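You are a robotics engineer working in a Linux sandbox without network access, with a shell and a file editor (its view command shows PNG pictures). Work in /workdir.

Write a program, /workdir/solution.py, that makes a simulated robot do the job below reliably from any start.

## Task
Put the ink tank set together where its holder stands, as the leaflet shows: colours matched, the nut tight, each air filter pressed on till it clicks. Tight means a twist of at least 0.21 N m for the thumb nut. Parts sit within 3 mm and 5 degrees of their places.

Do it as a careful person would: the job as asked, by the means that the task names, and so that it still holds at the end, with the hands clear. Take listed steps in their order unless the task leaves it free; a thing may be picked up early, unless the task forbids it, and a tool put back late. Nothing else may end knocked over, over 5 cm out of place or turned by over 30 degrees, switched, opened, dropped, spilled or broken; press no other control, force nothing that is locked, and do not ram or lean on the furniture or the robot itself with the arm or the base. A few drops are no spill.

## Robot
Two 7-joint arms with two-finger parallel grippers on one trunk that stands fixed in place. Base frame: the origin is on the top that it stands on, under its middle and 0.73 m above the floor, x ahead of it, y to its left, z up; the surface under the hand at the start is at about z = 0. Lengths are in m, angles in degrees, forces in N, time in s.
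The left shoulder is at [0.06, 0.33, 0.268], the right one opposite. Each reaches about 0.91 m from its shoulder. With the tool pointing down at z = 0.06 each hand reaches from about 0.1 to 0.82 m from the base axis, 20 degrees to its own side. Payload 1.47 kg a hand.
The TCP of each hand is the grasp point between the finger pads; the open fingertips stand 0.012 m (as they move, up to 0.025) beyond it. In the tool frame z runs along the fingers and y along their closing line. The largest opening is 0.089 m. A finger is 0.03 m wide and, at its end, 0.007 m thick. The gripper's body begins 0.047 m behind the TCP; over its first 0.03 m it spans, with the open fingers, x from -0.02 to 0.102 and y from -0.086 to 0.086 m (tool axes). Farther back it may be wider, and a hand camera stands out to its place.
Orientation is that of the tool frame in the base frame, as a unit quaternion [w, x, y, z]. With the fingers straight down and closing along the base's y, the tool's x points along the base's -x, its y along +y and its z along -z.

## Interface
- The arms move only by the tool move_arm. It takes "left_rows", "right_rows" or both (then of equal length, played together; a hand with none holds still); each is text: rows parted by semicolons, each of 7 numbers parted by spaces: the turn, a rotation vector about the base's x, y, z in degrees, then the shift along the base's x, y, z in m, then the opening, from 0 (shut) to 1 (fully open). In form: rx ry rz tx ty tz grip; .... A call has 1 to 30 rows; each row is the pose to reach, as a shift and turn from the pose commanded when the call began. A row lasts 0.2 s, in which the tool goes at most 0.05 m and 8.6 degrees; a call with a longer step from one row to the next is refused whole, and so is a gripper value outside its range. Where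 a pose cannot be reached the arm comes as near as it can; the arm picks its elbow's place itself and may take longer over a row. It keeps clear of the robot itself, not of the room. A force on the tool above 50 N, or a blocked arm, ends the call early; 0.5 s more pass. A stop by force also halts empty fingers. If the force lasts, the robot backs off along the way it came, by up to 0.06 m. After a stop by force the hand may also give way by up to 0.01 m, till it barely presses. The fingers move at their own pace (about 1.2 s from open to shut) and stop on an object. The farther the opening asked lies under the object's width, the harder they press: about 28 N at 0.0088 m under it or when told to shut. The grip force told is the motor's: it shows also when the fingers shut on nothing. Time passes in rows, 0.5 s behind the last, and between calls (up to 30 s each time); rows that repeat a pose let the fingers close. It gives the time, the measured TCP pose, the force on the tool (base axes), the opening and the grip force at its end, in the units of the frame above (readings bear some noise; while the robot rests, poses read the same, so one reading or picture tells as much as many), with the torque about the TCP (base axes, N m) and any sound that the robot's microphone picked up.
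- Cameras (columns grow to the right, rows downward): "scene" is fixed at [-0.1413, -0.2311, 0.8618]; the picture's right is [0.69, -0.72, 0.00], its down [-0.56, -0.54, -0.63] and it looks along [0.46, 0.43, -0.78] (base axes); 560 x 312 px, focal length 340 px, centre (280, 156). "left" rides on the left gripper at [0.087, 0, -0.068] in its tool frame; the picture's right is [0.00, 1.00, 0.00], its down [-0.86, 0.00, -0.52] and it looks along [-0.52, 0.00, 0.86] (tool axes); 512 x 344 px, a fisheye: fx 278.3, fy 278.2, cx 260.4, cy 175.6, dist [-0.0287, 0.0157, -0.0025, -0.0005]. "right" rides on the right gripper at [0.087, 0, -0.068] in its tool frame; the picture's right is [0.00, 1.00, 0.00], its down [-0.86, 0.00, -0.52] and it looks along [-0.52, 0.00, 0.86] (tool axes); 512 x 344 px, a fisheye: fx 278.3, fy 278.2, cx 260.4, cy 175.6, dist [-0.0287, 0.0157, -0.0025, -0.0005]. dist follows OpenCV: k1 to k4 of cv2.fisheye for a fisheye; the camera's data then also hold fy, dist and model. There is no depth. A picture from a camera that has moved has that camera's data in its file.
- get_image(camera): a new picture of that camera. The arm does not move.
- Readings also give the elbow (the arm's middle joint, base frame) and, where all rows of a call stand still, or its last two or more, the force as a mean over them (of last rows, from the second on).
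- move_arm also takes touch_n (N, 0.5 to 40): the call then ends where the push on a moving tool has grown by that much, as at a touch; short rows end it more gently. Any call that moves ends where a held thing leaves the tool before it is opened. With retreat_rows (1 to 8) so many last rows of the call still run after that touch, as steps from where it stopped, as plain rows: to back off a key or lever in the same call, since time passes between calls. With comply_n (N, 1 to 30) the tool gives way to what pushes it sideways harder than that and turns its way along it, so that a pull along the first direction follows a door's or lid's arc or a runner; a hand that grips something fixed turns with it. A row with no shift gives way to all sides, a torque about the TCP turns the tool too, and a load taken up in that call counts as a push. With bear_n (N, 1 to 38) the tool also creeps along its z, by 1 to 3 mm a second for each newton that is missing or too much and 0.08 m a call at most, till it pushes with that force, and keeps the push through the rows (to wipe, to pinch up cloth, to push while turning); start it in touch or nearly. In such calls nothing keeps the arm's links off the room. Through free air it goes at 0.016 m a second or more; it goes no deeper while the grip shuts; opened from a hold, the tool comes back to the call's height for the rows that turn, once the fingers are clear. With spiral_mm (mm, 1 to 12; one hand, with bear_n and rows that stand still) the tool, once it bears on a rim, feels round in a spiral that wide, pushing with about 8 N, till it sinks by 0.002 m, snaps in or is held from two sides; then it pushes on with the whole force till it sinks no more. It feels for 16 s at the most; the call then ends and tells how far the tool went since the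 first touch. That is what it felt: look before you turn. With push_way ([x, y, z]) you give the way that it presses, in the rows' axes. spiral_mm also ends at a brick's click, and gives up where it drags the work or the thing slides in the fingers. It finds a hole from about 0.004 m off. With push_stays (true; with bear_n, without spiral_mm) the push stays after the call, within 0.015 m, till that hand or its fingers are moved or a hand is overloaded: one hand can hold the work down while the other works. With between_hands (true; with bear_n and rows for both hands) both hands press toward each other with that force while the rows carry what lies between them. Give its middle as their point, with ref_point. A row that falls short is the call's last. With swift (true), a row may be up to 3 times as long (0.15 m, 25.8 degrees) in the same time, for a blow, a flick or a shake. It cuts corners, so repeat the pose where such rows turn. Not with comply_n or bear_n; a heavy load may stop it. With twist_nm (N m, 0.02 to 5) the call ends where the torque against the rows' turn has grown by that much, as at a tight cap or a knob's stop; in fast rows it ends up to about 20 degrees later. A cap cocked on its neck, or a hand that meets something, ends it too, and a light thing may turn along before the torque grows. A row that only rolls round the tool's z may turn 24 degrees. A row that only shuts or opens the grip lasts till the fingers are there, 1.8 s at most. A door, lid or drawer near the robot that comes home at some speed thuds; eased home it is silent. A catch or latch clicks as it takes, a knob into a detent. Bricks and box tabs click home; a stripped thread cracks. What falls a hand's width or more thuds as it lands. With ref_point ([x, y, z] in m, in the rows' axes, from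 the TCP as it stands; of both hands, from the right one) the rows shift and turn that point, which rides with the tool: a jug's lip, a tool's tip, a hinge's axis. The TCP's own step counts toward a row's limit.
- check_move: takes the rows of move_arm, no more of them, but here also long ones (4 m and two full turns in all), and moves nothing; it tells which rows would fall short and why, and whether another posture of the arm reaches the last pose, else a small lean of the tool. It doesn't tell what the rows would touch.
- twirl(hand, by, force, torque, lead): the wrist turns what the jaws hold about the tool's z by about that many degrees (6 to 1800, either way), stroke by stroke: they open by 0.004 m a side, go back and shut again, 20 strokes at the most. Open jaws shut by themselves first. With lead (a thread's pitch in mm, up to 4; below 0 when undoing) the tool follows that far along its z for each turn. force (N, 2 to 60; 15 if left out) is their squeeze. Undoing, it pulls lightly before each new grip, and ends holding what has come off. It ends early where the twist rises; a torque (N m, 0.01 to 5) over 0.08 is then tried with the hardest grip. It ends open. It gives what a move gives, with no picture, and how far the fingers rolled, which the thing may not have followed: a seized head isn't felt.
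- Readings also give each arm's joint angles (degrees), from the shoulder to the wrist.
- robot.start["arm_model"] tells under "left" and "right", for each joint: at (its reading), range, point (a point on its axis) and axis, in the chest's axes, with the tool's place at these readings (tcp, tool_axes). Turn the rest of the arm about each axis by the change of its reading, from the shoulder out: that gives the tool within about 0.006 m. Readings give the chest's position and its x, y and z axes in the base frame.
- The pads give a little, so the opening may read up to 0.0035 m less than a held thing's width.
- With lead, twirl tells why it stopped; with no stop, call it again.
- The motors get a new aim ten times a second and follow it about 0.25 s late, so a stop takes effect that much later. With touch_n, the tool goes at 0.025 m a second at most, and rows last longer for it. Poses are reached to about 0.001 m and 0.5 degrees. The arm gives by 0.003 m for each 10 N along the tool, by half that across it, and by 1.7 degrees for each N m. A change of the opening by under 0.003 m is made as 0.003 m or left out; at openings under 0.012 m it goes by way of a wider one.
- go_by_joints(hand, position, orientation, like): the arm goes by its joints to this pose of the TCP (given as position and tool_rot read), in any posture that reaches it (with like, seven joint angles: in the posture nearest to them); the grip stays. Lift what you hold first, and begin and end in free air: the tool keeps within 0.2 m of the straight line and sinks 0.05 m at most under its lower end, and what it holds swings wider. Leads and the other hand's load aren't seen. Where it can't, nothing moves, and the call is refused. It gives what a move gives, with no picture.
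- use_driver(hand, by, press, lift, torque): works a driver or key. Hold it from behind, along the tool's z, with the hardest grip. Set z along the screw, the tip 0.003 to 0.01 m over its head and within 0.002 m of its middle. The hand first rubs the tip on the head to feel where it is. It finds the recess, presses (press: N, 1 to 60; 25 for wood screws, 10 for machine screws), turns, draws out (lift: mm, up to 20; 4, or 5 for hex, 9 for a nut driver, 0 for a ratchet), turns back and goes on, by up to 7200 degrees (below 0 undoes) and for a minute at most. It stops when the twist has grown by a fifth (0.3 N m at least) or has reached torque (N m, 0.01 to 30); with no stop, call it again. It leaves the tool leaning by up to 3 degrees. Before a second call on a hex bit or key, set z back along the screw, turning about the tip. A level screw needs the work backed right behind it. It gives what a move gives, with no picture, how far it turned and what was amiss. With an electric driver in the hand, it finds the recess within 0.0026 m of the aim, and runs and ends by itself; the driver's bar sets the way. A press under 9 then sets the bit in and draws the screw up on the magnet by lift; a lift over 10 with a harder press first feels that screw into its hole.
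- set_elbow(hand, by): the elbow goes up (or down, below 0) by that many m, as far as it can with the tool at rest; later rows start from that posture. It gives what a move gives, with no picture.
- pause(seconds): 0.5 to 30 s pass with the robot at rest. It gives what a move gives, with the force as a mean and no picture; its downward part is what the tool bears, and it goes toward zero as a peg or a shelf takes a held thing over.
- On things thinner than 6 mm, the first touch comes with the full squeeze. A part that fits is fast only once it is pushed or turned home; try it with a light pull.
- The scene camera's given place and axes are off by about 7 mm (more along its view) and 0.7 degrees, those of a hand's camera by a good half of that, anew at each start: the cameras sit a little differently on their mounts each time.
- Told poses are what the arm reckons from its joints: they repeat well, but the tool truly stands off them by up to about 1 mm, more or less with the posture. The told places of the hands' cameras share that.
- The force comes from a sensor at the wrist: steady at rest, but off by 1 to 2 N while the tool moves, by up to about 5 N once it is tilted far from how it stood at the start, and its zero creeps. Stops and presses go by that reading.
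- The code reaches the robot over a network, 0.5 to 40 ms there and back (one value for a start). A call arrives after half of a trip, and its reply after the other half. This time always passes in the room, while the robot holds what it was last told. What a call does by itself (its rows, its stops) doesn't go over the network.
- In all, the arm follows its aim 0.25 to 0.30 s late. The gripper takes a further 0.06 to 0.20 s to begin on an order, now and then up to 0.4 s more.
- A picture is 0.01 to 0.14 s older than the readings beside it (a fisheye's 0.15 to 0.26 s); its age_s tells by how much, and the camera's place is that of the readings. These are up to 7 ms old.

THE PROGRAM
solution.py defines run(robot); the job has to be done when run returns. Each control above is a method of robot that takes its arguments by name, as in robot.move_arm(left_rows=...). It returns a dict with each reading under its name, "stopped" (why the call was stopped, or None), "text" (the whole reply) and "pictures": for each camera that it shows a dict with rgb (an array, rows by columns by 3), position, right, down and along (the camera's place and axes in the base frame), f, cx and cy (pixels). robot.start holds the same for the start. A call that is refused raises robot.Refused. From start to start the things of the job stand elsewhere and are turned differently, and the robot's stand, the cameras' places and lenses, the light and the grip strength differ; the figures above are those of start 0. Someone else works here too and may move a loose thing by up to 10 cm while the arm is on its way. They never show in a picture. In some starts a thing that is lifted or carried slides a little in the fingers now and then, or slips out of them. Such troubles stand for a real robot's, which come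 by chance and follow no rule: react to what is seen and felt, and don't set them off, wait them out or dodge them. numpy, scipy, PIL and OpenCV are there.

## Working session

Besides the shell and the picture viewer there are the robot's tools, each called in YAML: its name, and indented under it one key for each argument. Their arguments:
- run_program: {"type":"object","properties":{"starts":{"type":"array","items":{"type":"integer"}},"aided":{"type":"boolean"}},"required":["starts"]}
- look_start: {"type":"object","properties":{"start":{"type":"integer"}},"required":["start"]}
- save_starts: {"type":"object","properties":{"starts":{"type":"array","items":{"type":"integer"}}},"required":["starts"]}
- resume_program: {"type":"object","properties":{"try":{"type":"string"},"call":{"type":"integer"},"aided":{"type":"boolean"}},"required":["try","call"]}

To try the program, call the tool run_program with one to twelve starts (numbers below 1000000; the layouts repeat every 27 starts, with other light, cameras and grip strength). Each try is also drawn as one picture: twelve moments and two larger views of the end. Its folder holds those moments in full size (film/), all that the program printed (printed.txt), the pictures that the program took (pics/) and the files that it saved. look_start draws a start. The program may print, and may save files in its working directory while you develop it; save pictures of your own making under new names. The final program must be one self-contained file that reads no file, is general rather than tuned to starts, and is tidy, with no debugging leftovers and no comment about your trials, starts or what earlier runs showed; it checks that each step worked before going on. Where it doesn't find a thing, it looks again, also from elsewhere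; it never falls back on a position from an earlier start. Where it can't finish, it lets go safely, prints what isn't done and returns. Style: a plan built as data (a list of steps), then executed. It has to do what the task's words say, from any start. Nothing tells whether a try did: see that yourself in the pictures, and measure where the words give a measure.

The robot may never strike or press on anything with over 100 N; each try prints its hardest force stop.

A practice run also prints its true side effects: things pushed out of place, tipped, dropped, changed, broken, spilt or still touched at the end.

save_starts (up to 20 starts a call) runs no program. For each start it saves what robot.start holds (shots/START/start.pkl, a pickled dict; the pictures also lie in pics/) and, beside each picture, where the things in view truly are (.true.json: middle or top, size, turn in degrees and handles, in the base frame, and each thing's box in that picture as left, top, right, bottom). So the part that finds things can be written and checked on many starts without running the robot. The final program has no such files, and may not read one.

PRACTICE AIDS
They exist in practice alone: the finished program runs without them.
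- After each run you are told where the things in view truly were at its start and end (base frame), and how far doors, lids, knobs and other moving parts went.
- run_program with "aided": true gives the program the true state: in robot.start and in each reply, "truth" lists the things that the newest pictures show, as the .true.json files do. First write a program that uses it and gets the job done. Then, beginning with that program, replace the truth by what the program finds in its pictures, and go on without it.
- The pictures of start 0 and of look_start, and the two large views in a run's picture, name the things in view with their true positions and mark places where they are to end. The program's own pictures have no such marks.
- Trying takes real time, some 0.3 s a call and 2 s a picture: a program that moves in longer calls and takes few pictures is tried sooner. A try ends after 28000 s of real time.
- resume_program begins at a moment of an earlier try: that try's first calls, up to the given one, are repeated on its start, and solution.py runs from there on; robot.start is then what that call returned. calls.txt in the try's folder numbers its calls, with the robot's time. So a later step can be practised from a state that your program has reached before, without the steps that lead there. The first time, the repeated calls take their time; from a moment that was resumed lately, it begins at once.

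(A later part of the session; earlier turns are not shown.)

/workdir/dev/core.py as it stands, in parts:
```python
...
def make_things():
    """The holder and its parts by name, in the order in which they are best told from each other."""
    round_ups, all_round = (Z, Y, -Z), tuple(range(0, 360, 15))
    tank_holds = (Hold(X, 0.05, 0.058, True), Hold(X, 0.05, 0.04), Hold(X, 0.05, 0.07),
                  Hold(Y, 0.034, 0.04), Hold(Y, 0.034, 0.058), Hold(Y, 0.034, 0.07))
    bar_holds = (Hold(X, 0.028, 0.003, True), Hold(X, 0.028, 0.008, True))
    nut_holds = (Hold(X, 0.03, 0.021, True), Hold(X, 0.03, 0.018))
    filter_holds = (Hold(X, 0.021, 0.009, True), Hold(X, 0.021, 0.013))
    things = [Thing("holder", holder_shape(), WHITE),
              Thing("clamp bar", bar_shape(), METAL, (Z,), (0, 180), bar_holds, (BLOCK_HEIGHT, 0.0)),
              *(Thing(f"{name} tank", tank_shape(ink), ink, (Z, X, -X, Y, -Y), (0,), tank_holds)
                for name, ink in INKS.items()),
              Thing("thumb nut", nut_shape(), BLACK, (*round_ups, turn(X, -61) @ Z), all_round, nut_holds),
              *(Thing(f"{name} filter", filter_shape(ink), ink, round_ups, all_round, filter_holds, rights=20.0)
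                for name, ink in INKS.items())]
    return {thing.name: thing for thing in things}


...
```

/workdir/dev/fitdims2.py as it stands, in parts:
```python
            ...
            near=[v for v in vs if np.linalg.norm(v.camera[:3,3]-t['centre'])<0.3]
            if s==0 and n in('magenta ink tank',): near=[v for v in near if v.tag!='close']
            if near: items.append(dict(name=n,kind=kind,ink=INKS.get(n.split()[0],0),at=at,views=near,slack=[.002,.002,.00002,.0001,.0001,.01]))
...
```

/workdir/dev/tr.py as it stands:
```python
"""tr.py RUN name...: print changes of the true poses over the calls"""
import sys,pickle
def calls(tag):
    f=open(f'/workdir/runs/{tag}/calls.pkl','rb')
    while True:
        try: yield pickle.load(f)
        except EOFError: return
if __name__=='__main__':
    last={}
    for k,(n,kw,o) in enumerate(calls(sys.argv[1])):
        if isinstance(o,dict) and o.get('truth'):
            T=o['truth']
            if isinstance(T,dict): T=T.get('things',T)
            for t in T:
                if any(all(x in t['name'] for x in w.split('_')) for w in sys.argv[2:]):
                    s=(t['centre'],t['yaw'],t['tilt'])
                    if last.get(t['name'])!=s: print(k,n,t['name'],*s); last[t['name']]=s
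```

```bash
cd /workdir; dmesg 2>/dev/null | tail -3; show(){ awk -v a=$2 -v b=$3 '$1>=a && $1<=b' runs/013_start$1/log.txt | cut -c1-${4:-200}; }; show 29 306 341 250; python dev/tr.py 013_start29 nut | head -30 | tr '\n' ';' | sed 's/thumb nut//g'
```

```text
 306   470   search thumb nut pic 77 3 views: [170.3 -7.9 0.0] tilt 0.0 yaw -2.3 q 0.56 sh 0.82
 306   470   move L merit 10.0 w 0.030 up None tool [170.3 -7.9 39.7] tilt 180.0 yaw -17.3 held [0.0 0.0 39.7]
 308   475     . move_arm  [170.2 -7.8 174.6] F [-0.7, -0.4, -0.4] op 0.0428   
 310   476   watch pic 78 ['holder 0.67/359', 'cyan filter 0.80/64', 'yellow filter 0.50/65']
 310   476   refine pic 78 r 0.025 d [0.1 0.1 -0.0] rot [-0.  0.  0.] share 0.79
 313   478   refine pic 79 r 0.025 d [-0.3 0.5 0.0] rot [-0.   0.   0.2] share 0.80
 314   479     . move_arm  [170.5 -8.1 104.5] F [-0.4, -0.7, -0.2] op 0.0428   
 315   483     . move_arm {'touch_n': 5.0} [170.2 -6.8 39.5] F [-0.1, -0.6, -0.5] op 0.0428   
 316   484     . move_arm  [170.1 -6.5 39.7] F [-0.5, -1.0, 0.4] op 0.0296   
 320   490   in hand pic 80 d [-0.2 -0.4 0.0] rot 0.0 shares 0.92 0.92
 320   490   refine pic 80 r 0.127 d [-0.3 -0.1 -0.0] rot [ 0.   0.  -0.1] share 0.57
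 321   492     . move_arm {'touch_n': 5.0} [260.5 175.6 172.1] F [-0.2, -0.4, -0.4] op 0.0296   
 323   493   in hand pic 81 d [-0.0 -0.1 0.3] rot 0.0 shares 0.85 0.85
 323   493   refine pic 81 r 0.127 d [-0.1 0.0 -0.1] rot [0. 0. 0.] share 0.55
 324   494     . move_arm  [260.4 175.3 165.8] F [-0.2, -0.4, -0.4] op 0.0296   
 325   495     . move_arm  [260.3 175.3 165.6] F [-0.4, -0.2, -0.3] op 0.0296   
 326   496     . move_arm {'touch_n': 5.0} [260.1 174.4 152.5] F [-2.5, -3.3, 0.3] op 0.0296  the force on the tool changed by as much as was asked; the commanded p 
 327   513     . move_arm {'bear_n': 9, 'spiral_mm': 4} [258.8 175.2 152.4] F [1.1, -1.6, 6.5] op 0.0296   ['the left tool went since the first touch: [-0.0013, 0.0008, -0.0001]']
 328   515     . move_arm  [258.9 175.3 152.4] F [2.5, -5.2, -0.1] op 0.0296   
 329   516     . move_arm  [258.9 175.2 152.4] F [0.5, 2.4, 2.5] op 0.0296   
 330   517     . move_arm  [258.9 175.2 152.4] F [-0.7, -0.5, 0.0] op 0.0296   
 331   518     . move_arm {'touch_n': 5.0} [258.9 175.2 152.4] F [-0.6, -0.7, 0.1] op 0.0296  the force on the tool changed by as much as was asked; the commanded p 
 332   535     . move_arm {'bear_n': 9, 'spiral_mm': 4} [259.1 175.1 152.3] F [-6.2, -10.7, 6.5] op 0.0296   ['the left tool went since the first touch: [0.0001, -0.0001, -0.0001]']
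 333   536     . move_arm  [258.8 174.9 152.2] F [3.9, -1.3, 0.0] op 0.0296   
 334   538     . move_arm  [258.9 174.8 152.2] F [0.1, 2.7, 2.3] op 0.0296   
 335   539     . move_arm  [258.9 174.9 152.2] F [1.1, -2.9, -1.0] op 0.0296   
 336   540     . move_arm  [258.9 174.9 152.2] F [0.2, -0.6, 0.0] op 0.0296   
 337   541     . move_arm {'touch_n': 5.0} [258.9 174.8 152.2] F [-1.9, -0.1, 0.2] op 0.0296  the force on the tool changed by as much as was asked; the commanded p 
 337   541   lowered False off [-1.6 0.8 4.3] rest 6.5
 340   543   in hand pic 82 d [-0.1 0.1 0.3] rot 0.0 shares 0.89 0.89
 340   543   refine pic 82 r 0.127 d [-1.3 1.4 -0.1] rot [ 0.   0.  -0.1] share 0.19
 340   543 TROUBLE the holder is no longer where it was
0 start  [0.17, -0.008, 0.014] 50.0 0;316 move_arm  [0.171, -0.007, 0.014] 50.0 1;317 move_arm  [0.171, -0.005, 0.164] 50.0 1;318 go_by_joints  [0.26, 0.176, 0.164] 158.0 0;321 move_arm  [0.261, 0.176, 0.147] 158.0 0;322 pause  [0.26, 0.176, 0.147] 158.0 0;324 move_arm  [0.26, 0.176, 0.14] 158.0 0;326 move_arm  [0.26, 0.175, 0.127] 158.0 0;327 move_arm  [0.259, 0.176, 0.127] 155.0 0;332 move_arm  [0.259, 0.176, 0.127] 154.0 0;338 move_arm  [0.26, 0.176, 0.165] 154.0 1;339 pause  [0.26, 0.176, 0.164] 154.0 1;341 go_by_joints  [0.347, 0.211, 0.3] 90.0 12;342 pause  [0.347, 0.21, 0.301] 90.0 12;344 go_by_joints  [0.352, 0.164, 0.237] 61.0 22;347 go_by_joints  [0.152, 0.13, 0.219] -87.0 32;348 pause  [0.152, 0.13, 0.218] -87.0 32;352 go_by_joints  [0.413, 0.215, 0.164] -68.0 1;353 pause  [0.413, 0.215, 0.164] -68.0 2;355 move_arm  [0.414, 0.213, 0.035] -67.0 2;356 move_arm  [0.415, 0.213, 0.031] -68.0 2;357 move_arm  [0.414, 0.214, 0.023] -68.0 1;358 move_arm  [0.414, 0.214, 0.023] -68.0 0;379 move_arm  [0.414, 0.214, 0.164] -68.0 0;380 go_by_joints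  [0.253, 0.178, 0.164] 135.0 0;381 pause  [0.252, 0.178, 0.164] 135.0 0;383 move_arm  [0.254, 0.178, 0.145] 135.0 0;384 pause  [0.254, 0.178, 0.146] 135.0 0;386 move_arm  [0.253, 0.178, 0.139] 136.0 0;387 move_arm  [0.254, 0.178, 0.139] 136.0 0;
```

```bash
cd /workdir; cat > /tmp/a.py <<'EOF'
import re,glob,collections,numpy as np
D=collections.defaultdict(list); S=collections.defaultdict(list)
for f in sorted(glob.glob('runs/013*/log.txt')):
    step=''; seq=[]
    for l in open(f):
        if 'STEP' in l: step=l.split('STEP ')[1].strip()
        kind='filter' if 'filter' in step else 'nut' if 'nut' in step else 'bar' if 'bar' in step else 'tank'
        if 'in hand' in l: seq=[]
        m=re.search(r"(touch_n|spiral_mm).*?\[(\S+) (\S+) (\S+)\] F",l)
        if m: seq.append(('S' if 'spiral' in l else 'T')+m.group(4)+('+' if 'sank' in l else '')+('!' if 'snap' in l else ''))
        m=re.search(r'lowered (\w+) off \[(\S+) (\S+) (\S+)\]',l)
        if m: D[kind].append((f[14:16],m.group(1)[0],[float(x) for x in m.groups()[1:]],' '.join(seq)))
        m=re.search(r'seated (.*) (True|False) (\S+)',l)
        if m: S[(m.group(1).split()[-1],'final' if 'check' in step else 'after')].append(float(m.group(3)))
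for k in D:
    o=np.array([x[2] for x in D[k]]); print(k,len(o),'median',np.median(o,0),'std',o.std(0).round(1),'min',o.min(0),'max',o.max(0))
    for x in D[k]:
        if k in('filter','nut') or 'S' in x[3] or x[1]=='F': print('   ',*x)
for k in S: print(k,np.sort(S[k]).tolist())
EOF
python /tmp/a.py
```

```text
tank 44 median [0.3 0.  0.3] std [0.5 0.5 1. ] min [-1.8 -0.9 -1.3] max [1.1 1.3 6.1]
    29 T [1.1, 1.3, -0.9] T127.3 S99.5+ T99.5
    31 F [-1.8, 0.8, 6.1] T98.5 S98.4+ T98.4 S98.3 T98.1
    44 T [-1.6, 0.1, -0.6] T119.9 S92.1+ T92.1
bar 10 median [ 0.2  -0.55 -0.5 ] std [0.5 0.8 0.4] min [-0.9 -1.1 -1.6] max [ 0.9  1.5 -0.4]
    41 T [-0.9, 1.5, -1.6] T131.2 S123.2 T123.3
nut 13 median [-0.6 -0.2  5.1] std [1.6 0.7 0.5] min [-5.1 -1.   4.3] max [0.7 2.  6.1]
    28 T [-0.3, -0.3, 5.0] T153.0 S153.0+ T153.0
    29 F [-1.6, 0.8, 4.3] T152.5 S152.4 T152.4 S152.3 T152.2
    29 T [-0.7, 0.0, 5.8] T158.2 S152.8+ T152.8
    31 F [-3.2, -0.5, 4.5] T161.8 S156.0 T156.0 S156.1 T156.0
    31 T [-0.2, -1.0, 5.3] T152.4 S152.4 T152.3 S152.5+ T152.5
    32 F [-2.1, -0.2, 5.1] T158.4 S153.1 T153.1 S152.8 T152.8
    32 T [0.2, -0.7, 5.6] T152.3 S152.2+ T152.2
    33 T [0.3, -0.1, 5.3] T152.6 S152.6+ T152.6
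    35 T [-0.6, 0.1, 5.1] T157.1 S152.0 T152.0 S152.0+ T152.0
    40 T [0.3, -0.3, 6.0] T153.7 S153.7+ T153.7
    41 T [0.7, -0.2, 6.1] T152.7 S152.6+ T152.6
    42 T [-5.1, 2.0, 4.6] T164.9 S159.1 T159.1 S159.3+ T159.3
    43 T [-0.9, 0.3, 5.1] T152.5 S152.2 T152.2 S152.2+ T152.2
filter 51 median [ 0.4 -0.3 -0.1] std [0.8 1.3 0.5] min [-2.3 -3.2 -1.1] max [2.2 2.9 1. ]
    28 T [0.7, 0.1, -0.2] T138.3 S138.2+ T138.2
    28 T [0.4, 0.5, 0.4] T144.2 S138.8+ T138.8
    28 T [0.6, -0.3, -0.3] T138.2 S138.4+ T138.4
    29 T [0.7, 0.5, 0.5] T138.7 S139.3+ T138.5
    29 T [-0.1, -0.8, 0.4] T138.4 S138.5+ T138.5
    29 T [0.5, 0.3, -0.1] T143.6 S137.9+ T137.8
    29 T [0.2, -1.0, -0.6] T144.0 S138.5+ T138.5
    31 T [0.6, 0.6, -1.0] T144.3 S138.2+ T137.8
    31 T [0.5, -1.1, -0.3] T137.6 S137.5+ T137.5
    31 T [0.4, -0.3, 0.1] T138.2 S138.1+ T138.1
    31 T [-0.1, -1.5, -0.7] T143.5 S137.5+ T137.5
    32 F [0.8, 1.9, 0.6] T138.8 S138.2 T138.2 S138.6 T138.4
    32 F [0.1, -0.9, -0.6] T138.0 S138.0 T138.0 S137.7 T137.9
    32 T [1.5, -2.2, 0.6] T138.6 S138.1 T138.5 S138.5+ T138.4
    32 T [0.6, -2.9, 0.3] T138.1 S138.2 T138.0 S138.3+ T138.3
    32 F [-1.5, 1.7, -0.2] T143.9 S138.6 T138.4 S138.6 T138.4
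    32 F [-0.5, -0.6, -0.5] T143.7 S138.0 T138.3 S137.9 T137.7
    32 T [0.8, -0.4, 1.0] T144.1 S138.4+ T138.3
    32 F [-0.3, 2.4, -0.6] T138.3 S138.5 T138.4 S138.2 T138.1
    32 F [-1.9, -0.4, -0.4] T143.2 S138.6 T138.1 S138.1 T138.0
    32 T [-0.1, -3.2, 0.9] T143.7 S138.1+ T138.2
    33 T [0.8, -2.3, 0.7] T138.6 S138.8+ T138.7
    33 T [-0.9, 0.2, 0.6] T139.3 S139.5+ T139.3
    33 T [-0.8, -1.2, 0.5] T138.0 S138.1+ T138.0
    33 T [0.6, -0.2, 0.4] T138.3 S138.4+ T138.4
    35 F [-0.3, 2.2, -0.8] T137.7 S137.3 T137.5 S137.6 T137.3
    35 T [2.2, -2.8, -0.3] T143.0 S137.3 T137.3 S137.5+ T137.4
    35 T [0.7, -0.1, -0.1] T144.1 S138.1+ T138.1
    35 F [-1.7, 2.9, -0.4] T138.2 S137.9 T137.7 S137.8 T138.0
    35 T [-0.4, -0.3, -0.2] T143.5 S137.5+ T137.5
    35 F [1.3, 0.9, -0.3] T138.3 S138.0 T138.5 S138.9 T138.6
    35 F [-2.3, -0.8, -1.1] T138.0 S137.9 T138.2 S137.9 T138.0
    35 T [0.3, -1.0, 0.1] T144.1 S138.7+ T138.7
    40 T [1.2, 1.4, -0.6] T143.9 S138.3+ T138.1
    40 T [0.3, 0.4, -0.0] T147.3 S142.0+ T142.1
    40 T [0.5, 0.1, 0.3] T137.9 S138.0+ T138.0
    40 T [-0.1, -1.2, -0.1] T138.3 S138.5+ T138.5
    41 T [0.6, -0.2, -0.1] T145.0 S139.2+ T139.1
    41 T [-0.1, -2.7, 0.7] T143.9 S139.0+ T139.1
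    41 F [-0.5, 1.2, 0.1] T143.5 S138.1 T138.2 S138.1 T137.9
    41 T [-0.2, -0.5, 0.2] T144.4 S137.9+ T138.0
    41 F [0.1, 1.2, -0.1] T138.8 S138.6 T138.3 S138.7 T138.5
    41 T [0.6, -1.4, -0.5] T144.1 S138.4+ T138.3
    42 T [0.6, 0.3, 0.2] T138.3 S133.4+ T133.3
    42 T [0.3, 0.4, 0.2] T138.7 S138.7+ T138.7
    42 T [0.4, -0.8, -0.3] T144.1 S138.5+ T138.4
    42 T [0.2, -1.9, -0.9] T144.3 S138.7+ T138.6
    43 T [0.5, 0.6, -0.1] T138.2 S137.9+ T137.9
    43 T [0.1, -0.5, 0.0] T138.4 S138.4+ T138.4
    43 T [0.8, 0.2, 0.6] T144.9 S139.5+ T139.5
    43 T [0.4, -1.0, -0.9] T144.3 S138.2+ T138.1
('tank', 'after') [0.69, 0.7, 0.7, 0.71, 0.71, 0.72, 0.72, 0.73, 0.73, 0.74, 0.75, 0.75, 0.75, 0.75, 0.75, 0.76, 0.76, 0.76, 0.76, 0.76, 0.77, 0.77, 0.78, 0.79, 0.79, 0.8, 0.81, 0.82, 0.82, 0.85, 0.85, 0.85, 0.86, 0.86, 0.86, 0.86, 0.88, 0.88, 0.88, 0.89, 0.9, 0.9, 0.91]
('bar', 'after') [0.46, 0.46, 0.47, 0.48, 0.49, 0.5, 0.51, 0.54, 0.57, 0.57]
('nut', 'after') [0.0, 0.13, 0.17, 0.18, 0.18, 0.18, 0.18, 0.21, 0.24, 0.77, 0.82, 0.82, 0.83, 0.84, 0.87, 0.88, 0.96, 0.98]
('filter', 'after') [0.78, 0.81, 0.83, 0.83, 0.86, 0.87, 0.87, 0.87, 0.88, 0.88, 0.88, 0.89, 0.89, 0.89, 0.89, 0.9, 0.9, 0.91, 0.91, 0.91, 0.91, 0.92, 0.92, 0.92, 0.93, 0.93, 0.94, 0.94, 0.95, 0.95, 0.95, 0.95, 0.95, 0.96, 0.97, 0.97, 0.99, 0.99, 0.99]
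('tank', 'final') [0.69, 0.7, 0.73, 0.76, 0.77, 0.77, 0.78, 0.78, 0.79, 0.79, 0.79, 0.79, 0.8, 0.8, 0.81, 0.81, 0.81, 0.84, 0.84, 0.86]
('bar', 'final') [0.21, 0.22, 0.23, 0.24, 0.26]
('nut', 'final') [0.88, 0.97, 0.98, 0.98, 0.99]
('filter', 'final') [0.7, 0.73, 0.76, 0.82, 0.82, 0.83, 0.85, 0.86, 0.9, 0.91, 0.92, 0.92, 0.93, 0.93, 0.96, 0.96, 0.96, 0.97, 0.99, 1.0]
```

```bash
cd /workdir; show(){ awk -v a=$2 -v b=$3 '$1>=a && $1<=b' runs/013_start$1/log.txt | cut -c1-${4:-200}; }; grep -n "50 N\|above\|blocked" runs/013_start31/log.txt | cut -c1-200;  show 31 94 112 230; python dev/tr.py 013_start31 magenta_tank | sed -n '4,16p'| tr '\n' ';' | sed 's/magenta ink tank//g'; echo; for s in 32 41; do n=$(grep "didn't shut" runs/013_start$s/log.txt | awk '{print $1}'); show $s $((n-3)) $((n+1)); done
```

```text
353: 543  1031     . move_arm  [260.5 253.3 154.1] F [-1.2, 0.4, 1.1] op 0.0 HEARD snap the force on the tool passed its limit at 50 N (the readings are from  ['stops so far: 1, the hardest at 50 N']
357: 555  1053     . move_arm  [411.6 51.3 174.4] F [-0.3, 0.4, 0.1] op 0.0329   ['stops so far: 1, the hardest at 50 N']
361: 561  1058     . move_arm  [411.8 51.0 102.2] F [-0.3, 0.7, 0.0] op 0.0329   ['stops so far: 1, the hardest at 50 N']
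362: 562  1062     . move_arm {'touch_n': 5.0} [412.9 50.7 36.5] F [-0.5, 0.5, 0.0] op 0.0329   ['stops so far: 1, the hardest at 50 N']
363: 563  1063     . move_arm  [412.9 50.7 36.4] F [-0.2, 0.4, 0.1] op 0.0209   ['stops so far: 1, the hardest at 50 N']
366: 568  1071     . move_arm {'touch_n': 5.0} [256.7 212.4 157.6] F [-0.2, 0.4, 0.1] op 0.0209   ['stops so far: 1, the hardest at 50 N']
369: 571  1073     . move_arm  [256.7 212.2 149.9] F [-0.4, 0.9, -0.2] op 0.0209   ['stops so far: 1, the hardest at 50 N']
370: 572  1074     . move_arm  [256.7 212.3 149.9] F [-0.4, 0.5, 0.1] op 0.0209   ['stops so far: 1, the hardest at 50 N']
371: 573  1076     . move_arm {'touch_n': 5.0} [257.1 212.0 137.6] F [-0.3, 0.2, 1.1] op 0.0209  the force on the tool changed by as much as was asked; the commanded p ['stops so far: 1, the hardest a
372: 574  1082     . move_arm {'bear_n': 9, 'spiral_mm': 4} [256.9 210.8 137.5] F [0.0, 1.6, 1.4] op 0.0209  it sank and bears again, or is held from two sides; the commanded pose ['the left tool went
373: 575  1082     . move_arm {'touch_n': 5.0} [257.2 210.8 137.5] F [-1.3, 2.4, 5.0] op 0.0209   ['stops so far: 1, the hardest at 50 N']
375: 576  1084     . move_arm  [257.0 210.9 137.5] F [-0.2, 0.7, 0.1] op 0.0331   ['stops so far: 1, the hardest at 50 N']
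376: 577  1085     . move_arm  [256.9 210.9 185.0] F [-0.2, 0.6, 0.3] op 0.0331   ['stops so far: 1, the hardest at 50 N']
380: 580  1087     . move_arm  [257.0 212.4 195.9] F [-0.4, 0.6, 0.1] op 0.0331   ['stops so far: 1, the hardest at 50 N']
382: 583  1089     . move_arm  [257.0 212.4 195.7] F [-0.3, 0.5, 0.1] op 0.0   ['stops so far: 1, the hardest at 50 N']
383: 585  1092     . move_arm {'touch_n': 3.0} [257.6 211.7 155.4] F [-0.4, 0.7, 0.7] op 0.0  the force on the tool changed by as much as was asked; the commanded p ['stops so far: 1, the hardest at 5
384: 586  1093     . move_arm  [257.5 211.8 155.4] F [-0.2, 0.8, 0.8] op 0.0   ['stops so far: 1, the hardest at 50 N']
385: 587  1094     . move_arm  [257.7 211.6 155.2] F [-1.3, 1.6, 4.4] op 0.0   ['stops so far: 1, the hardest at 50 N']
386: 588  1095     . move_arm  [257.5 211.5 155.1] F [-0.8, 2.0, 7.8] op 0.0   ['stops so far: 1, the hardest at 50 N']
387: 589  1096     . move_arm  [257.6 211.3 155.0] F [-1.5, 2.8, 10.0] op 0.0   ['stops so far: 1, the hardest at 50 N']
388: 590  1098     . move_arm  [257.7 211.5 154.9] F [-2.2, 2.2, 13.5] op 0.0   ['stops so far: 1, the hardest at 50 N']
389: 591  1099     . move_arm  [258.0 211.7 154.9] F [-3.1, 1.3, 17.1] op 0.0   ['stops so far: 1, the hardest at 50 N']
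390: 592  1100     . move_arm  [258.0 211.4 154.8] F [-3.2, 2.8, 20.9] op 0.0   ['stops so far: 1, the hardest at 50 N']
391: 593  1101     . move_arm  [257.9 211.1 154.5] F [-2.0, 3.1, 23.8] op 0.0   ['stops so far: 1, the hardest at 50 N']
392: 594  1102     . move_arm  [258.4 211.6 154.2] F [-1.3, 0.7, 26.4] op 0.0   ['stops so far: 1, the hardest at 50 N']
393: 595  1104     . move_arm  [257.7 211.7 153.6] F [-3.9, 3.3, 30.8] op 0.0 HEARD snap  ['stops so far: 1, the hardest at 50 N']
394: 596  1105     . move_arm  [256.7 211.9 155.3] F [-0.2, 0.7, 0.1] op 0.0   ['stops so far: 1, the hardest at 50 N']
396: 597  1106     . move_arm  [256.9 211.7 174.3] F [-0.2, 0.6, 0.0] op 0.0   ['stops so far: 1, the hardest at 50 N']
399: 608  1126     . move_arm  [309.8 -90.3 174.5] F [-0.1, 0.5, -0.1] op 0.0329   ['stops so far: 1, the hardest at 50 N']
403: 614  1130     . move_arm  [310.0 -89.7 101.8] F [0.0, 0.4, -0.1] op 0.0329   ['stops so far: 1, the hardest at 50 N']
404: 615  1134     . move_arm {'touch_n': 5.0} [309.8 -90.8 36.9] F [-0.3, 0.6, 0.1] op 0.0329   ['stops so far: 1, the hardest at 50 N']
405: 616  1135     . move_arm  [309.8 -90.8 37.0] F [-0.2, 0.5, 0.3] op 0.0209   ['stops so far: 1, the hardest at 50 N']
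408: 621  1142     . move_arm {'touch_n': 5.0} [254.2 138.6 157.6] F [-0.3, 0.7, 0.0] op 0.0209   ['stops so far: 1, the hardest at 50 N']
411: 624  1145     . move_arm  [252.7 139.0 150.0] F [-0.3, 0.7, 0.0] op 0.0209   ['stops so far: 1, the hardest at 50 N']
412: 625  1146     . move_arm  [252.8 139.0 150.3] F [-0.4, 0.8, 0.0] op 0.0209   ['stops so far: 1, the hardest at 50 N']
413: 626  1148     . move_arm {'touch_n': 5.0} [253.2 138.9 138.2] F [0.2, -0.5, 0.4] op 0.0209  the force on the tool changed by as much as was asked; the commanded p ['stops so far: 1, the hardest a
414: 627  1153     . move_arm {'bear_n': 9, 'spiral_mm': 4} [253.6 139.2 138.1] F [-0.8, -0.4, 1.0] op 0.0209  it sank and bears again, or is held from two sides; the commanded pose ['the left tool we
415: 628  1154     . move_arm {'touch_n': 5.0} [254.1 139.2 138.1] F [-0.6, 0.5, 0.9] op 0.0209  the force on the tool changed by as much as was asked; the commanded p ['stops so far: 1, the hardest a
417: 629  1155     . move_arm  [254.1 139.2 138.1] F [-0.2, 0.7, 0.0] op 0.0329   ['stops so far: 1, the hardest at 50 N']
418: 630  1156     . move_arm  [253.5 139.7 188.6] F [-0.1, 0.7, 0.0] op 0.0329   ['stops so far: 1, the hardest at 50 N']
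424: 637  1167     . move_arm  [254.3 139.4 174.5] F [0.0, 0.8, 0.0] op 0.0   ['stops so far: 1, the hardest at 50 N']
425: 638  1168     . move_arm  [252.6 140.6 163.7] F [0.0, 0.7, 0.1] op 0.0   ['stops so far: 1, the hardest at 50 N']
426: 639  1170     . move_arm {'touch_n': 3.0} [253.9 139.8 155.4] F [-0.6, 0.7, 0.9] op 0.0  the force on the tool changed by as much as was asked; the commanded p ['stops so far: 1, the hardest at 5
427: 640  1171     . move_arm  [253.9 139.8 155.4] F [-0.4, 0.7, 0.5] op 0.0   ['stops so far: 1, the hardest at 50 N']
428: 641  1172     . move_arm  [254.1 139.4 155.2] F [-1.5, 1.2, 4.1] op 0.0   ['stops so far: 1, the hardest at 50 N']
429: 642  1173     . move_arm  [254.2 139.4 155.0] F [-2.4, 1.5, 8.0] op 0.0   ['stops so far: 1, the hardest at 50 N']
430: 643  1174     . move_arm  [254.2 138.8 154.8] F [-1.8, 3.3, 12.0] op 0.0   ['stops so far: 1, the hardest at 50 N']
431: 644  1175     . move_arm  [254.1 139.0 154.7] F [-1.7, 2.6, 15.3] op 0.0   ['stops so far: 1, the hardest at 50 N']
432: 645  1177     . move_arm  [254.3 138.7 154.4] F [-1.7, 2.0, 16.5] op 0.0   ['stops so far: 1, the hardest at 50 N']
433: 646  1178     . move_arm  [254.3 139.0 153.6] F [-3.1, 2.6, 19.9] op 0.0 HEARD snap  ['stops so far: 1, the hardest at 50 N']
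434: 647  1179     . move_arm  [253.8 139.6 155.2] F [0.0, 0.7, 0.2] op 0.0   ['stops so far: 1, the hardest at 50 N']
436: 648  1180     . move_arm  [253.6 139.8 174.1] F [0.1, 0.7, 0.0] op 0.0   ['stops so far: 1, the hardest at 50 N']
439: 659  1195     . move_arm  [454.1 -78.9 174.1] F [0.1, 0.8, 0.0] op 0.0329   ['stops so far: 1, the hardest at 50 N']
443: 665  1200     . move_arm  [454.5 -79.8 102.3] F [0.2, 0.6, -0.5] op 0.0329   ['stops so far: 1, the hardest at 50 N']
444: 666  1204     . move_arm {'touch_n': 5.0} [454.1 -78.6 36.9] F [0.1, 0.8, 0.1] op 0.0329   ['stops so far: 1, the hardest at 50 N']
445: 667  1205     . move_arm  [454.1 -78.6 36.8] F [0.0, 0.9, 0.1] op 0.0209   ['stops so far: 1, the hardest at 50 N']
448: 672  1212     . move_arm {'touch_n': 5.0} [251.6 98.8 157.5] F [0.2, 0.7, 0.0] op 0.0209   ['stops so far: 1, the hardest at 50 N']
451: 675  1214     . move_arm  [251.7 99.6 150.5] F [0.1, 0.7, 0.0] op 0.0209   ['stops so far: 1, the hardest at 50 N']
452: 676  1215     . move_arm  [251.6 99.5 150.7] F [-0.1, 0.8, 0.1] op 0.0209   ['stops so far: 1, the hardest at 50 N']
453: 677  1216     . move_arm {'touch_n': 5.0} [251.7 98.7 143.5] F [-0.3, 0.1, 0.2] op 0.0209  the force on the tool changed by as much as was asked; the commanded p ['stops so far: 1, the hardest at
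454: 678  1224     . move_arm {'bear_n': 9, 'spiral_mm': 4} [251.7 97.0 137.5] F [0.0, 1.1, 1.3] op 0.0209  it sank and bears again, or is held from two sides; the commanded pose ['the left tool went 
455: 679  1225     . move_arm {'touch_n': 5.0} [251.9 97.0 137.5] F [-0.1, 1.0, 0.8] op 0.0209  the force on the tool changed by as much as was asked; the commanded p ['stops so far: 1, the hardest at
457: 680  1226     . move_arm  [251.9 97.0 137.4] F [0.0, 0.7, 0.1] op 0.0324   ['stops so far: 1, the hardest at 50 N']
458: 681  1227     . move_arm  [251.2 97.2 187.1] F [-0.2, 0.8, -0.1] op 0.0324   ['stops so far: 1, the hardest at 50 N']
463: 687  1234     . move_arm  [251.6 97.6 174.8] F [-0.1, 0.7, 0.2] op 0.0   ['stops so far: 1, the hardest at 50 N']
464: 688  1235     . move_arm  [251.6 97.7 163.7] F [-0.1, 1.1, -0.1] op 0.0   ['stops so far: 1, the hardest at 50 N']
465: 689  1236     . move_arm {'touch_n': 3.0} [252.0 97.3 155.1] F [-0.3, 0.6, 1.0] op 0.0  the force on the tool changed by as much as was asked; the commanded p ['stops so far: 1, the hardest at 50
466: 690  1237     . move_arm  [252.0 97.3 155.1] F [-0.2, 0.6, 0.8] op 0.0   ['stops so far: 1, the hardest at 50 N']
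467: 691  1238     . move_arm  [252.2 97.1 155.0] F [-0.9, 1.8, 4.4] op 0.0   ['stops so far: 1, the hardest at 50 N']
468: 692  1240     . move_arm  [252.4 97.2 154.8] F [-1.7, 1.8, 8.1] op 0.0   ['stops so far: 1, the hardest at 50 N']
469: 693  1241     . move_arm  [252.5 97.1 155.0] F [-2.2, 2.4, 10.2] op 0.0   ['stops so far: 1, the hardest at 50 N']
470: 694  1242     . move_arm  [252.3 96.3 154.6] F [-0.9, 2.4, 14.4] op 0.0   ['stops so far: 1, the hardest at 50 N']
471: 695  1243     . move_arm  [252.7 96.9 153.7] F [-2.2, 2.7, 16.0] op 0.0 HEARD snap  ['stops so far: 1, the hardest at 50 N']
472: 696  1244     . move_arm  [252.2 97.2 155.4] F [0.0, 0.5, 0.0] op 0.0   ['stops so far: 1, the hardest at 50 N']
474: 697  1245     . move_arm  [251.7 98.1 174.3] F [-0.1, 0.8, 0.2] op 0.0   ['stops so far: 1, the hardest at 50 N']
  94   163   in hand pic 26 d [-0.6 -0.2 -0.5] rot 0.0 shares 0.71 0.71
  94   163   refine pic 26 r 0.127 d [0.1 0.2 0.1] rot [-0.  0. -0.] share 0.80
  95   168     . move_arm {'touch_n': 5.0} [270.0 212.0 130.9] F [-0.2, -0.2, -1.5] op 0.0499   
  97   169   in hand pic 27 d [0.0 0.1 0.4] rot 0.0 shares 0.60 0.60
  97   169   refine pic 27 r 0.127 d [0.0 0.1 0.2] rot [-0.   0.  -0.1] share 0.72
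  98   170     . move_arm  [270.2 212.0 125.6] F [-0.2, -0.3, -1.4] op 0.0499   
  99   172     . move_arm  [270.1 212.0 125.1] F [-0.3, -0.2, -1.4] op 0.0499   
 100   174     . move_arm {'touch_n': 5.0} [270.3 211.7 98.5] F [-0.9, -0.1, 0.5] op 0.0499  the force on the tool changed by as much as was asked; the commanded p 
 101   179     . move_arm {'bear_n': 9, 'spiral_mm': 4} [270.4 213.2 98.4] F [-0.9, -1.1, 0.2] op 0.0499  it sank and bears again, or is held from two sides; the commanded pose ['the left tool went since the first touch: [0.0, 0.0
 102   180     . move_arm {'touch_n': 5.0} [270.4 213.2 98.4] F [-0.9, -0.1, 0.3] op 0.0499  the force on the tool changed by as much as was asked; the commanded p 
 103   198     . move_arm {'bear_n': 9, 'spiral_mm': 4} [269.4 213.5 98.3] F [-1.4, -2.5, 5.9] op 0.0499   ['the left tool went since the first touch: [-0.0011, 0.0005, -0.0002]']
 104   199     . move_arm  [268.0 213.4 98.2] F [0.7, -1.8, -0.1] op 0.0499   
 105   200     . move_arm {'touch_n': 5.0} [267.9 213.3 98.1] F [-0.3, -0.7, 0.6] op 0.0499  the force on the tool changed by as much as was asked; the commanded p 
 105   200   lowered False off [-1.8 0.8 6.1] rest 0.0
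 108   203   in hand pic 28 d [-0.4 0.1 5.2] rot 0.0 shares 0.53 0.70
 108   203   refine pic 28 r 0.127 d [-1.1 0.4 0.0] rot [-0.   0.   0.1] share 0.71
 109   208     . move_arm {'touch_n': 5.0} [268.7 212.7 137.1] F [-0.5, -0.2, -1.4] op 0.0499   
 111   209   in hand pic 29 d [-0.4 -0.2 0.4] rot 0.0 shares 0.54 0.58
 111   209   refine pic 29 r 0.127 d [0.1 0.0 0.1] rot [-0.   0.1 -0.1] share 0.71
 112   210     . move_arm  [268.9 212.9 130.6] F [-0.2, -0.1, -1.3] op 0.0499   
95 move_arm  [0.27, 0.212, 0.106] -90.0 0;98 move_arm  [0.27, 0.212, 0.101] -90.0 1;99 move_arm  [0.27, 0.212, 0.1] -90.0 1;100 move_arm  [0.271, 0.211, 0.067] -90.0 1;101 move_arm  [0.271, 0.212, 0.067] -90.0 1;103 move_arm  [0.27, 0.212, 0.067] -90.0 0;104 move_arm  [0.268, 0.212, 0.067] -90.0 0;106 move_arm  [0.267, 0.213, 0.194] -90.0 0;109 move_arm  [0.268, 0.212, 0.106] -90.0 0;110 pause  [0.269, 0.212, 0.106] -90.0 0;112 move_arm  [0.269, 0.212, 0.099] -90.0 1;114 move_arm  [0.269, 0.211, 0.067] -90.0 0;115 move_arm  [0.269, 0.212, 0.067] -90.0 0;
 760  2150   refine pic 146 r 0.018 d [-0.1 -0.3 0.0] rot [-0.  0.  3.] share 0.99
 761  2151     . move_arm  [384.8 60.4 101.5] F [0.8, 0.4, 1.4] op 0.0328   
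 762  2155     . move_arm {'touch_n': 5.0} [385.8 60.5 37.1] F [0.9, 0.1, 1.5] op 0.0328   
 763  2156     . move_arm  [385.8 60.5 37.0] F [1.0, 0.2, 1.6] op 0.0   
 763  2156 TROUBLE the fingers didn't shut on the magenta filter
 764  2157     . move_arm  [385.8 60.5 37.0] F [0.8, 0.2, 1.6] op 0.012   
 596  2001   refine pic 109 r 0.018 d [-0.1 0.4 0.0] rot [-0.   0.   3.6] share 0.98
 597  2002     . move_arm  [404.5 72.9 102.0] F [0.2, 0.0, -0.5] op 0.0327   
 598  2006     . move_arm {'touch_n': 5.0} [404.1 72.8 36.5] F [0.5, 0.3, -0.4] op 0.0327   
 599  2007     . move_arm  [404.4 73.0 37.6] F [0.6, 0.0, -0.2] op 0.0   
 599  2007 TROUBLE the fingers didn't shut on the magenta filter
 600  2008     . move_arm  [404.4 73.0 37.5] F [0.7, -0.3, -0.2] op 0.0122   
```

```bash
cd /workdir; show(){ awk -v a=$2 -v b=$3 '$1>=a && $1<=b' runs/013_start$1/log.txt | cut -c1-${4:-200}; }; grep -E "move [LRN]|TROUBLE|out of reach|STEP" runs/013_start28/log.txt | sed -n '4,34p' | cut -c1-330;  grep -E "move [LRN]|TROUBLE|out of reach|STEP" runs/013_start44/log.txt | sed -n '4,16p' | cut -c1-330; grep "search black filter" runs/013_start28/log.txt | head -5 | cut -c1-250
```

```text
  91   153 STEP put the magenta tank into its pocket
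 101   166   move L merit 9.4 w 0.034 up [0. 0. 1.] tool [165.2 385.5 84.1] tilt 140.0 yaw -25.1 held [45.0 0.0 72.0]
 107   184     . move_arm {'touch_n': 5.0} [169.1 384.0 96.6] F [-0.1, 0.0, 0.3] op 0.0464   ["left hand out of reach, approached as far as the arm can: row 22 (row 22: the arm would meet the robot's body; short by 0.006 m and 0.0 degrees)"]
 107   184 TROUBLE the left arm fell short
 117   195   move L merit 9.4 w 0.034 up [0. 0. 1.] tool [165.3 385.4 54.1] tilt 140.0 yaw -24.9 held [25.7 0.0 49.1]
 126   214     . move_arm {'touch_n': 5.0} [169.7 384.3 69.0] F [-0.1, 0.0, 0.0] op 0.0464   ["left hand out of reach, approached as far as the arm can: row 14 (row 14: the arm would meet the robot's body; short by 0.004 m and 0.0 degrees)"]
 126   214 TROUBLE the left arm fell short
 136   226   move L merit 8.5 w 0.034 up [0. 0. 1.] tool [165.3 385.7 84.1] tilt 140.0 yaw 154.9 held [-45.0 -0.0 72.0]
 142   243     . move_arm {'touch_n': 5.0} [169.6 383.6 96.6] F [-0.4, 0.2, 0.2] op 0.0464   ["left hand out of reach, approached as far as the arm can: row 22 (row 22: the arm would meet the robot's body; short by 0.005 m and 0.0 degrees)"]
 142   243 TROUBLE the left arm fell short
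 152   257   move L merit 8.5 w 0.034 up [0. 0. 1.] tool [165.3 385.6 54.1] tilt 140.0 yaw 155.0 held [-25.7 -0.0 49.1]
 156   268 TROUBLE the yellow tank is no longer where it was
 174   292   move L merit 8.5 w 0.034 up [0. 0. 1.] tool [165.1 385.6 54.1] tilt 140.0 yaw 155.3 held [-25.7 -0.0 49.1]
 178   302 TROUBLE the yellow tank is no longer where it was
 196   325   move L merit 8.5 w 0.034 up [0. 0. 1.] tool [165.2 385.5 54.1] tilt 140.0 yaw 154.8 held [-25.7 -0.0 49.1]
 200   335 TROUBLE the magenta tank is no longer where it was
 218   356   move L merit 8.5 w 0.034 up [0. 0. 1.] tool [165.1 385.6 54.1] tilt 140.0 yaw 155.0 held [-25.7 -0.0 49.1]
 222   365 TROUBLE the magenta tank is no longer where it was
 240   387   move L merit 8.5 w 0.034 up [0. 0. 1.] tool [165.1 385.5 54.1] tilt 140.0 yaw 154.8 held [-25.7 -0.0 49.1]
 249   404     . move_arm {'touch_n': 5.0} [169.4 383.4 68.3] F [0.1, -0.1, 0.0] op 0.0464   ["left hand out of reach, approached as far as the arm can: row 14 (row 14: the arm would meet the robot's body; short by 0.003 m and 0.0 degrees)"]
 249   404 TROUBLE the left arm fell short
 259   417   move L merit 7.9 w 0.050 up [0. 0. 1.] tool [155.2 392.2 87.0] tilt 160.0 yaw 64.9 held [27.9 -0.0 82.4]
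 286   465   move L merit 10.0 w 0.050 up None tool [396.2 393.8 83.6] tilt 180.0 yaw 0.6 held [-0.0 -0.0 74.6]
 307   498 STEP put the yellow tank into its pocket
 317   511   move L merit 10.0 w 0.050 up None tool [334.4 514.7 83.6] tilt 180.0 yaw 48.2 held [0.0 0.0 74.6]
 338   545 STEP put the black tank into its pocket
 348   557   move L merit 9.6 w 0.050 up None tool [224.4 511.8 83.6] tilt 180.0 yaw 111.2 held [-0.0 -0.0 74.6]
 369   592 STEP lay the clamp bar over the tanks
 379   604   move L merit 10.0 w 0.028 up None tool [232.1 -65.1 47.8] tilt 180.0 yaw -90.0 held [-0.0 -0.0 26.8]
 383   610 TROUBLE the black filter is no longer where it was
 477   752   move L merit 10.0 w 0.028 up None tool [232.1 -65.1 47.8] tilt 180.0 yaw -90.0 held [-0.0 -0.0 26.8]
  73   130 STEP put the magenta tank into its pocket
  83   141   move L merit 5.8 w 0.034 up [0. 0. 1.] tool [29.6 433.6 36.2] tilt 140.0 yaw 9.1 held [57.6 0.0 63.4]
  88   151     . move_arm  [4.7 429.5 105.2] F [-0.1, -0.1, 0.0] op 0.0465   ["left hand out of reach, approached as far as the arm can: row 4 (row 4: the arm would meet the robot's body; short by 0.004 m and 0.0 degrees)"]
  91   153     . move_arm  [5.4 429.5 104.6] F [0.6, 0.2, -0.1] op 0.0465   ["left hand out of reach, approached as far as the arm can: row 1 (row 1: the arm would meet the robot's body; short by 0.004 m and 0.0 degrees)"]
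  92   154     . move_arm {'touch_n': 5.0} [5.5 429.5 104.5] F [0.3, 0.3, 0.1] op 0.0465   ["left hand out of reach, approached as far as the arm can: row 1 (row 1: the arm would meet the robot's body; short by 0.003 m and 0.0 degrees)"]
  92   154 TROUBLE the left arm fell short
 102   165   move L merit 5.8 w 0.034 up [0. 0. 1.] tool [29.5 433.4 36.2] tilt 140.0 yaw -170.9 held [-57.6 -0.0 63.4]
 107   172     . move_arm  [6.4 429.5 105.0] F [0.1, -0.1, 0.0] op 0.0465   ["left hand out of reach, approached as far as the arm can: row 5 (row 5: the arm would meet the robot's body; short by 0.003 m and 0.0 degrees)"]
 111   175     . move_arm {'touch_n': 5.0} [9.0 430.8 95.3] F [0.1, 0.2, -0.1] op 0.0465   ["left hand out of reach, approached as far as the arm can: row 3 (row 3: the arm would meet the robot's body; short by 0.006 m and 0.0 degrees)"]
 111   175 TROUBLE the left arm fell short
 121   186   move L merit 7.9 w 0.034 up [-1. -0. -0.] tool [85.6 442.5 38.8] tilt 140.0 yaw 9.2 held [30.6 0.0 -7.3]
 130   201     . move_arm {'touch_n': 5.0} [89.4 441.4 51.6] F [0.0, -0.5, 0.1] op 0.0465   ["left hand out of reach, approached as far as the arm can: row 15 (row 15: the arm would meet the robot's body; short by 0.006 m and 0.0 degrees)"]
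 130   201 TROUBLE the left arm fell short
  52    87   search black filter pic 17 14 views: [47.9 -19.5 -5.0] tilt 0.1 yaw -0.1 q 0.23 sh 0.23 | [301.2 184.6 4.8] tilt 15.8 yaw -0.7 q 0.25 sh 0.21
  61   109   search black filter pic 20 3 views: [53.6 -12.5 10.2] tilt 90.0 yaw -47.8 q 0.78 sh 0.18 | [51.9 -27.9 10.2] tilt 90.0 yaw -162.9 q 0.62 sh 0.13
 393   624   search black filter pic 107 3 views: [49.8 -22.6 21.0] tilt 179.8 yaw 0.0 q 0.62 sh 0.14
 423   669   search black filter pic 117 10 views: [46.2 -18.1 14.4] tilt 164.3 yaw 1.7 q 0.51 sh 0.40 | [275.8 179.6 56.1] tilt 90.0 yaw -18.0 q 0.78 sh 0.00 | [304.7 243.3 64.1] tilt 166.3 yaw -0.1 q 0.51 sh 0.10
 432   687   search black filter pic 120 3 views: [49.1 -35.2 12.2] tilt 80.5 yaw -142.5 q 0.82 sh 0.16 | [54.9 -20.8 24.9] tilt 162.2 yaw -0.2 q 0.67 sh 0.11
```

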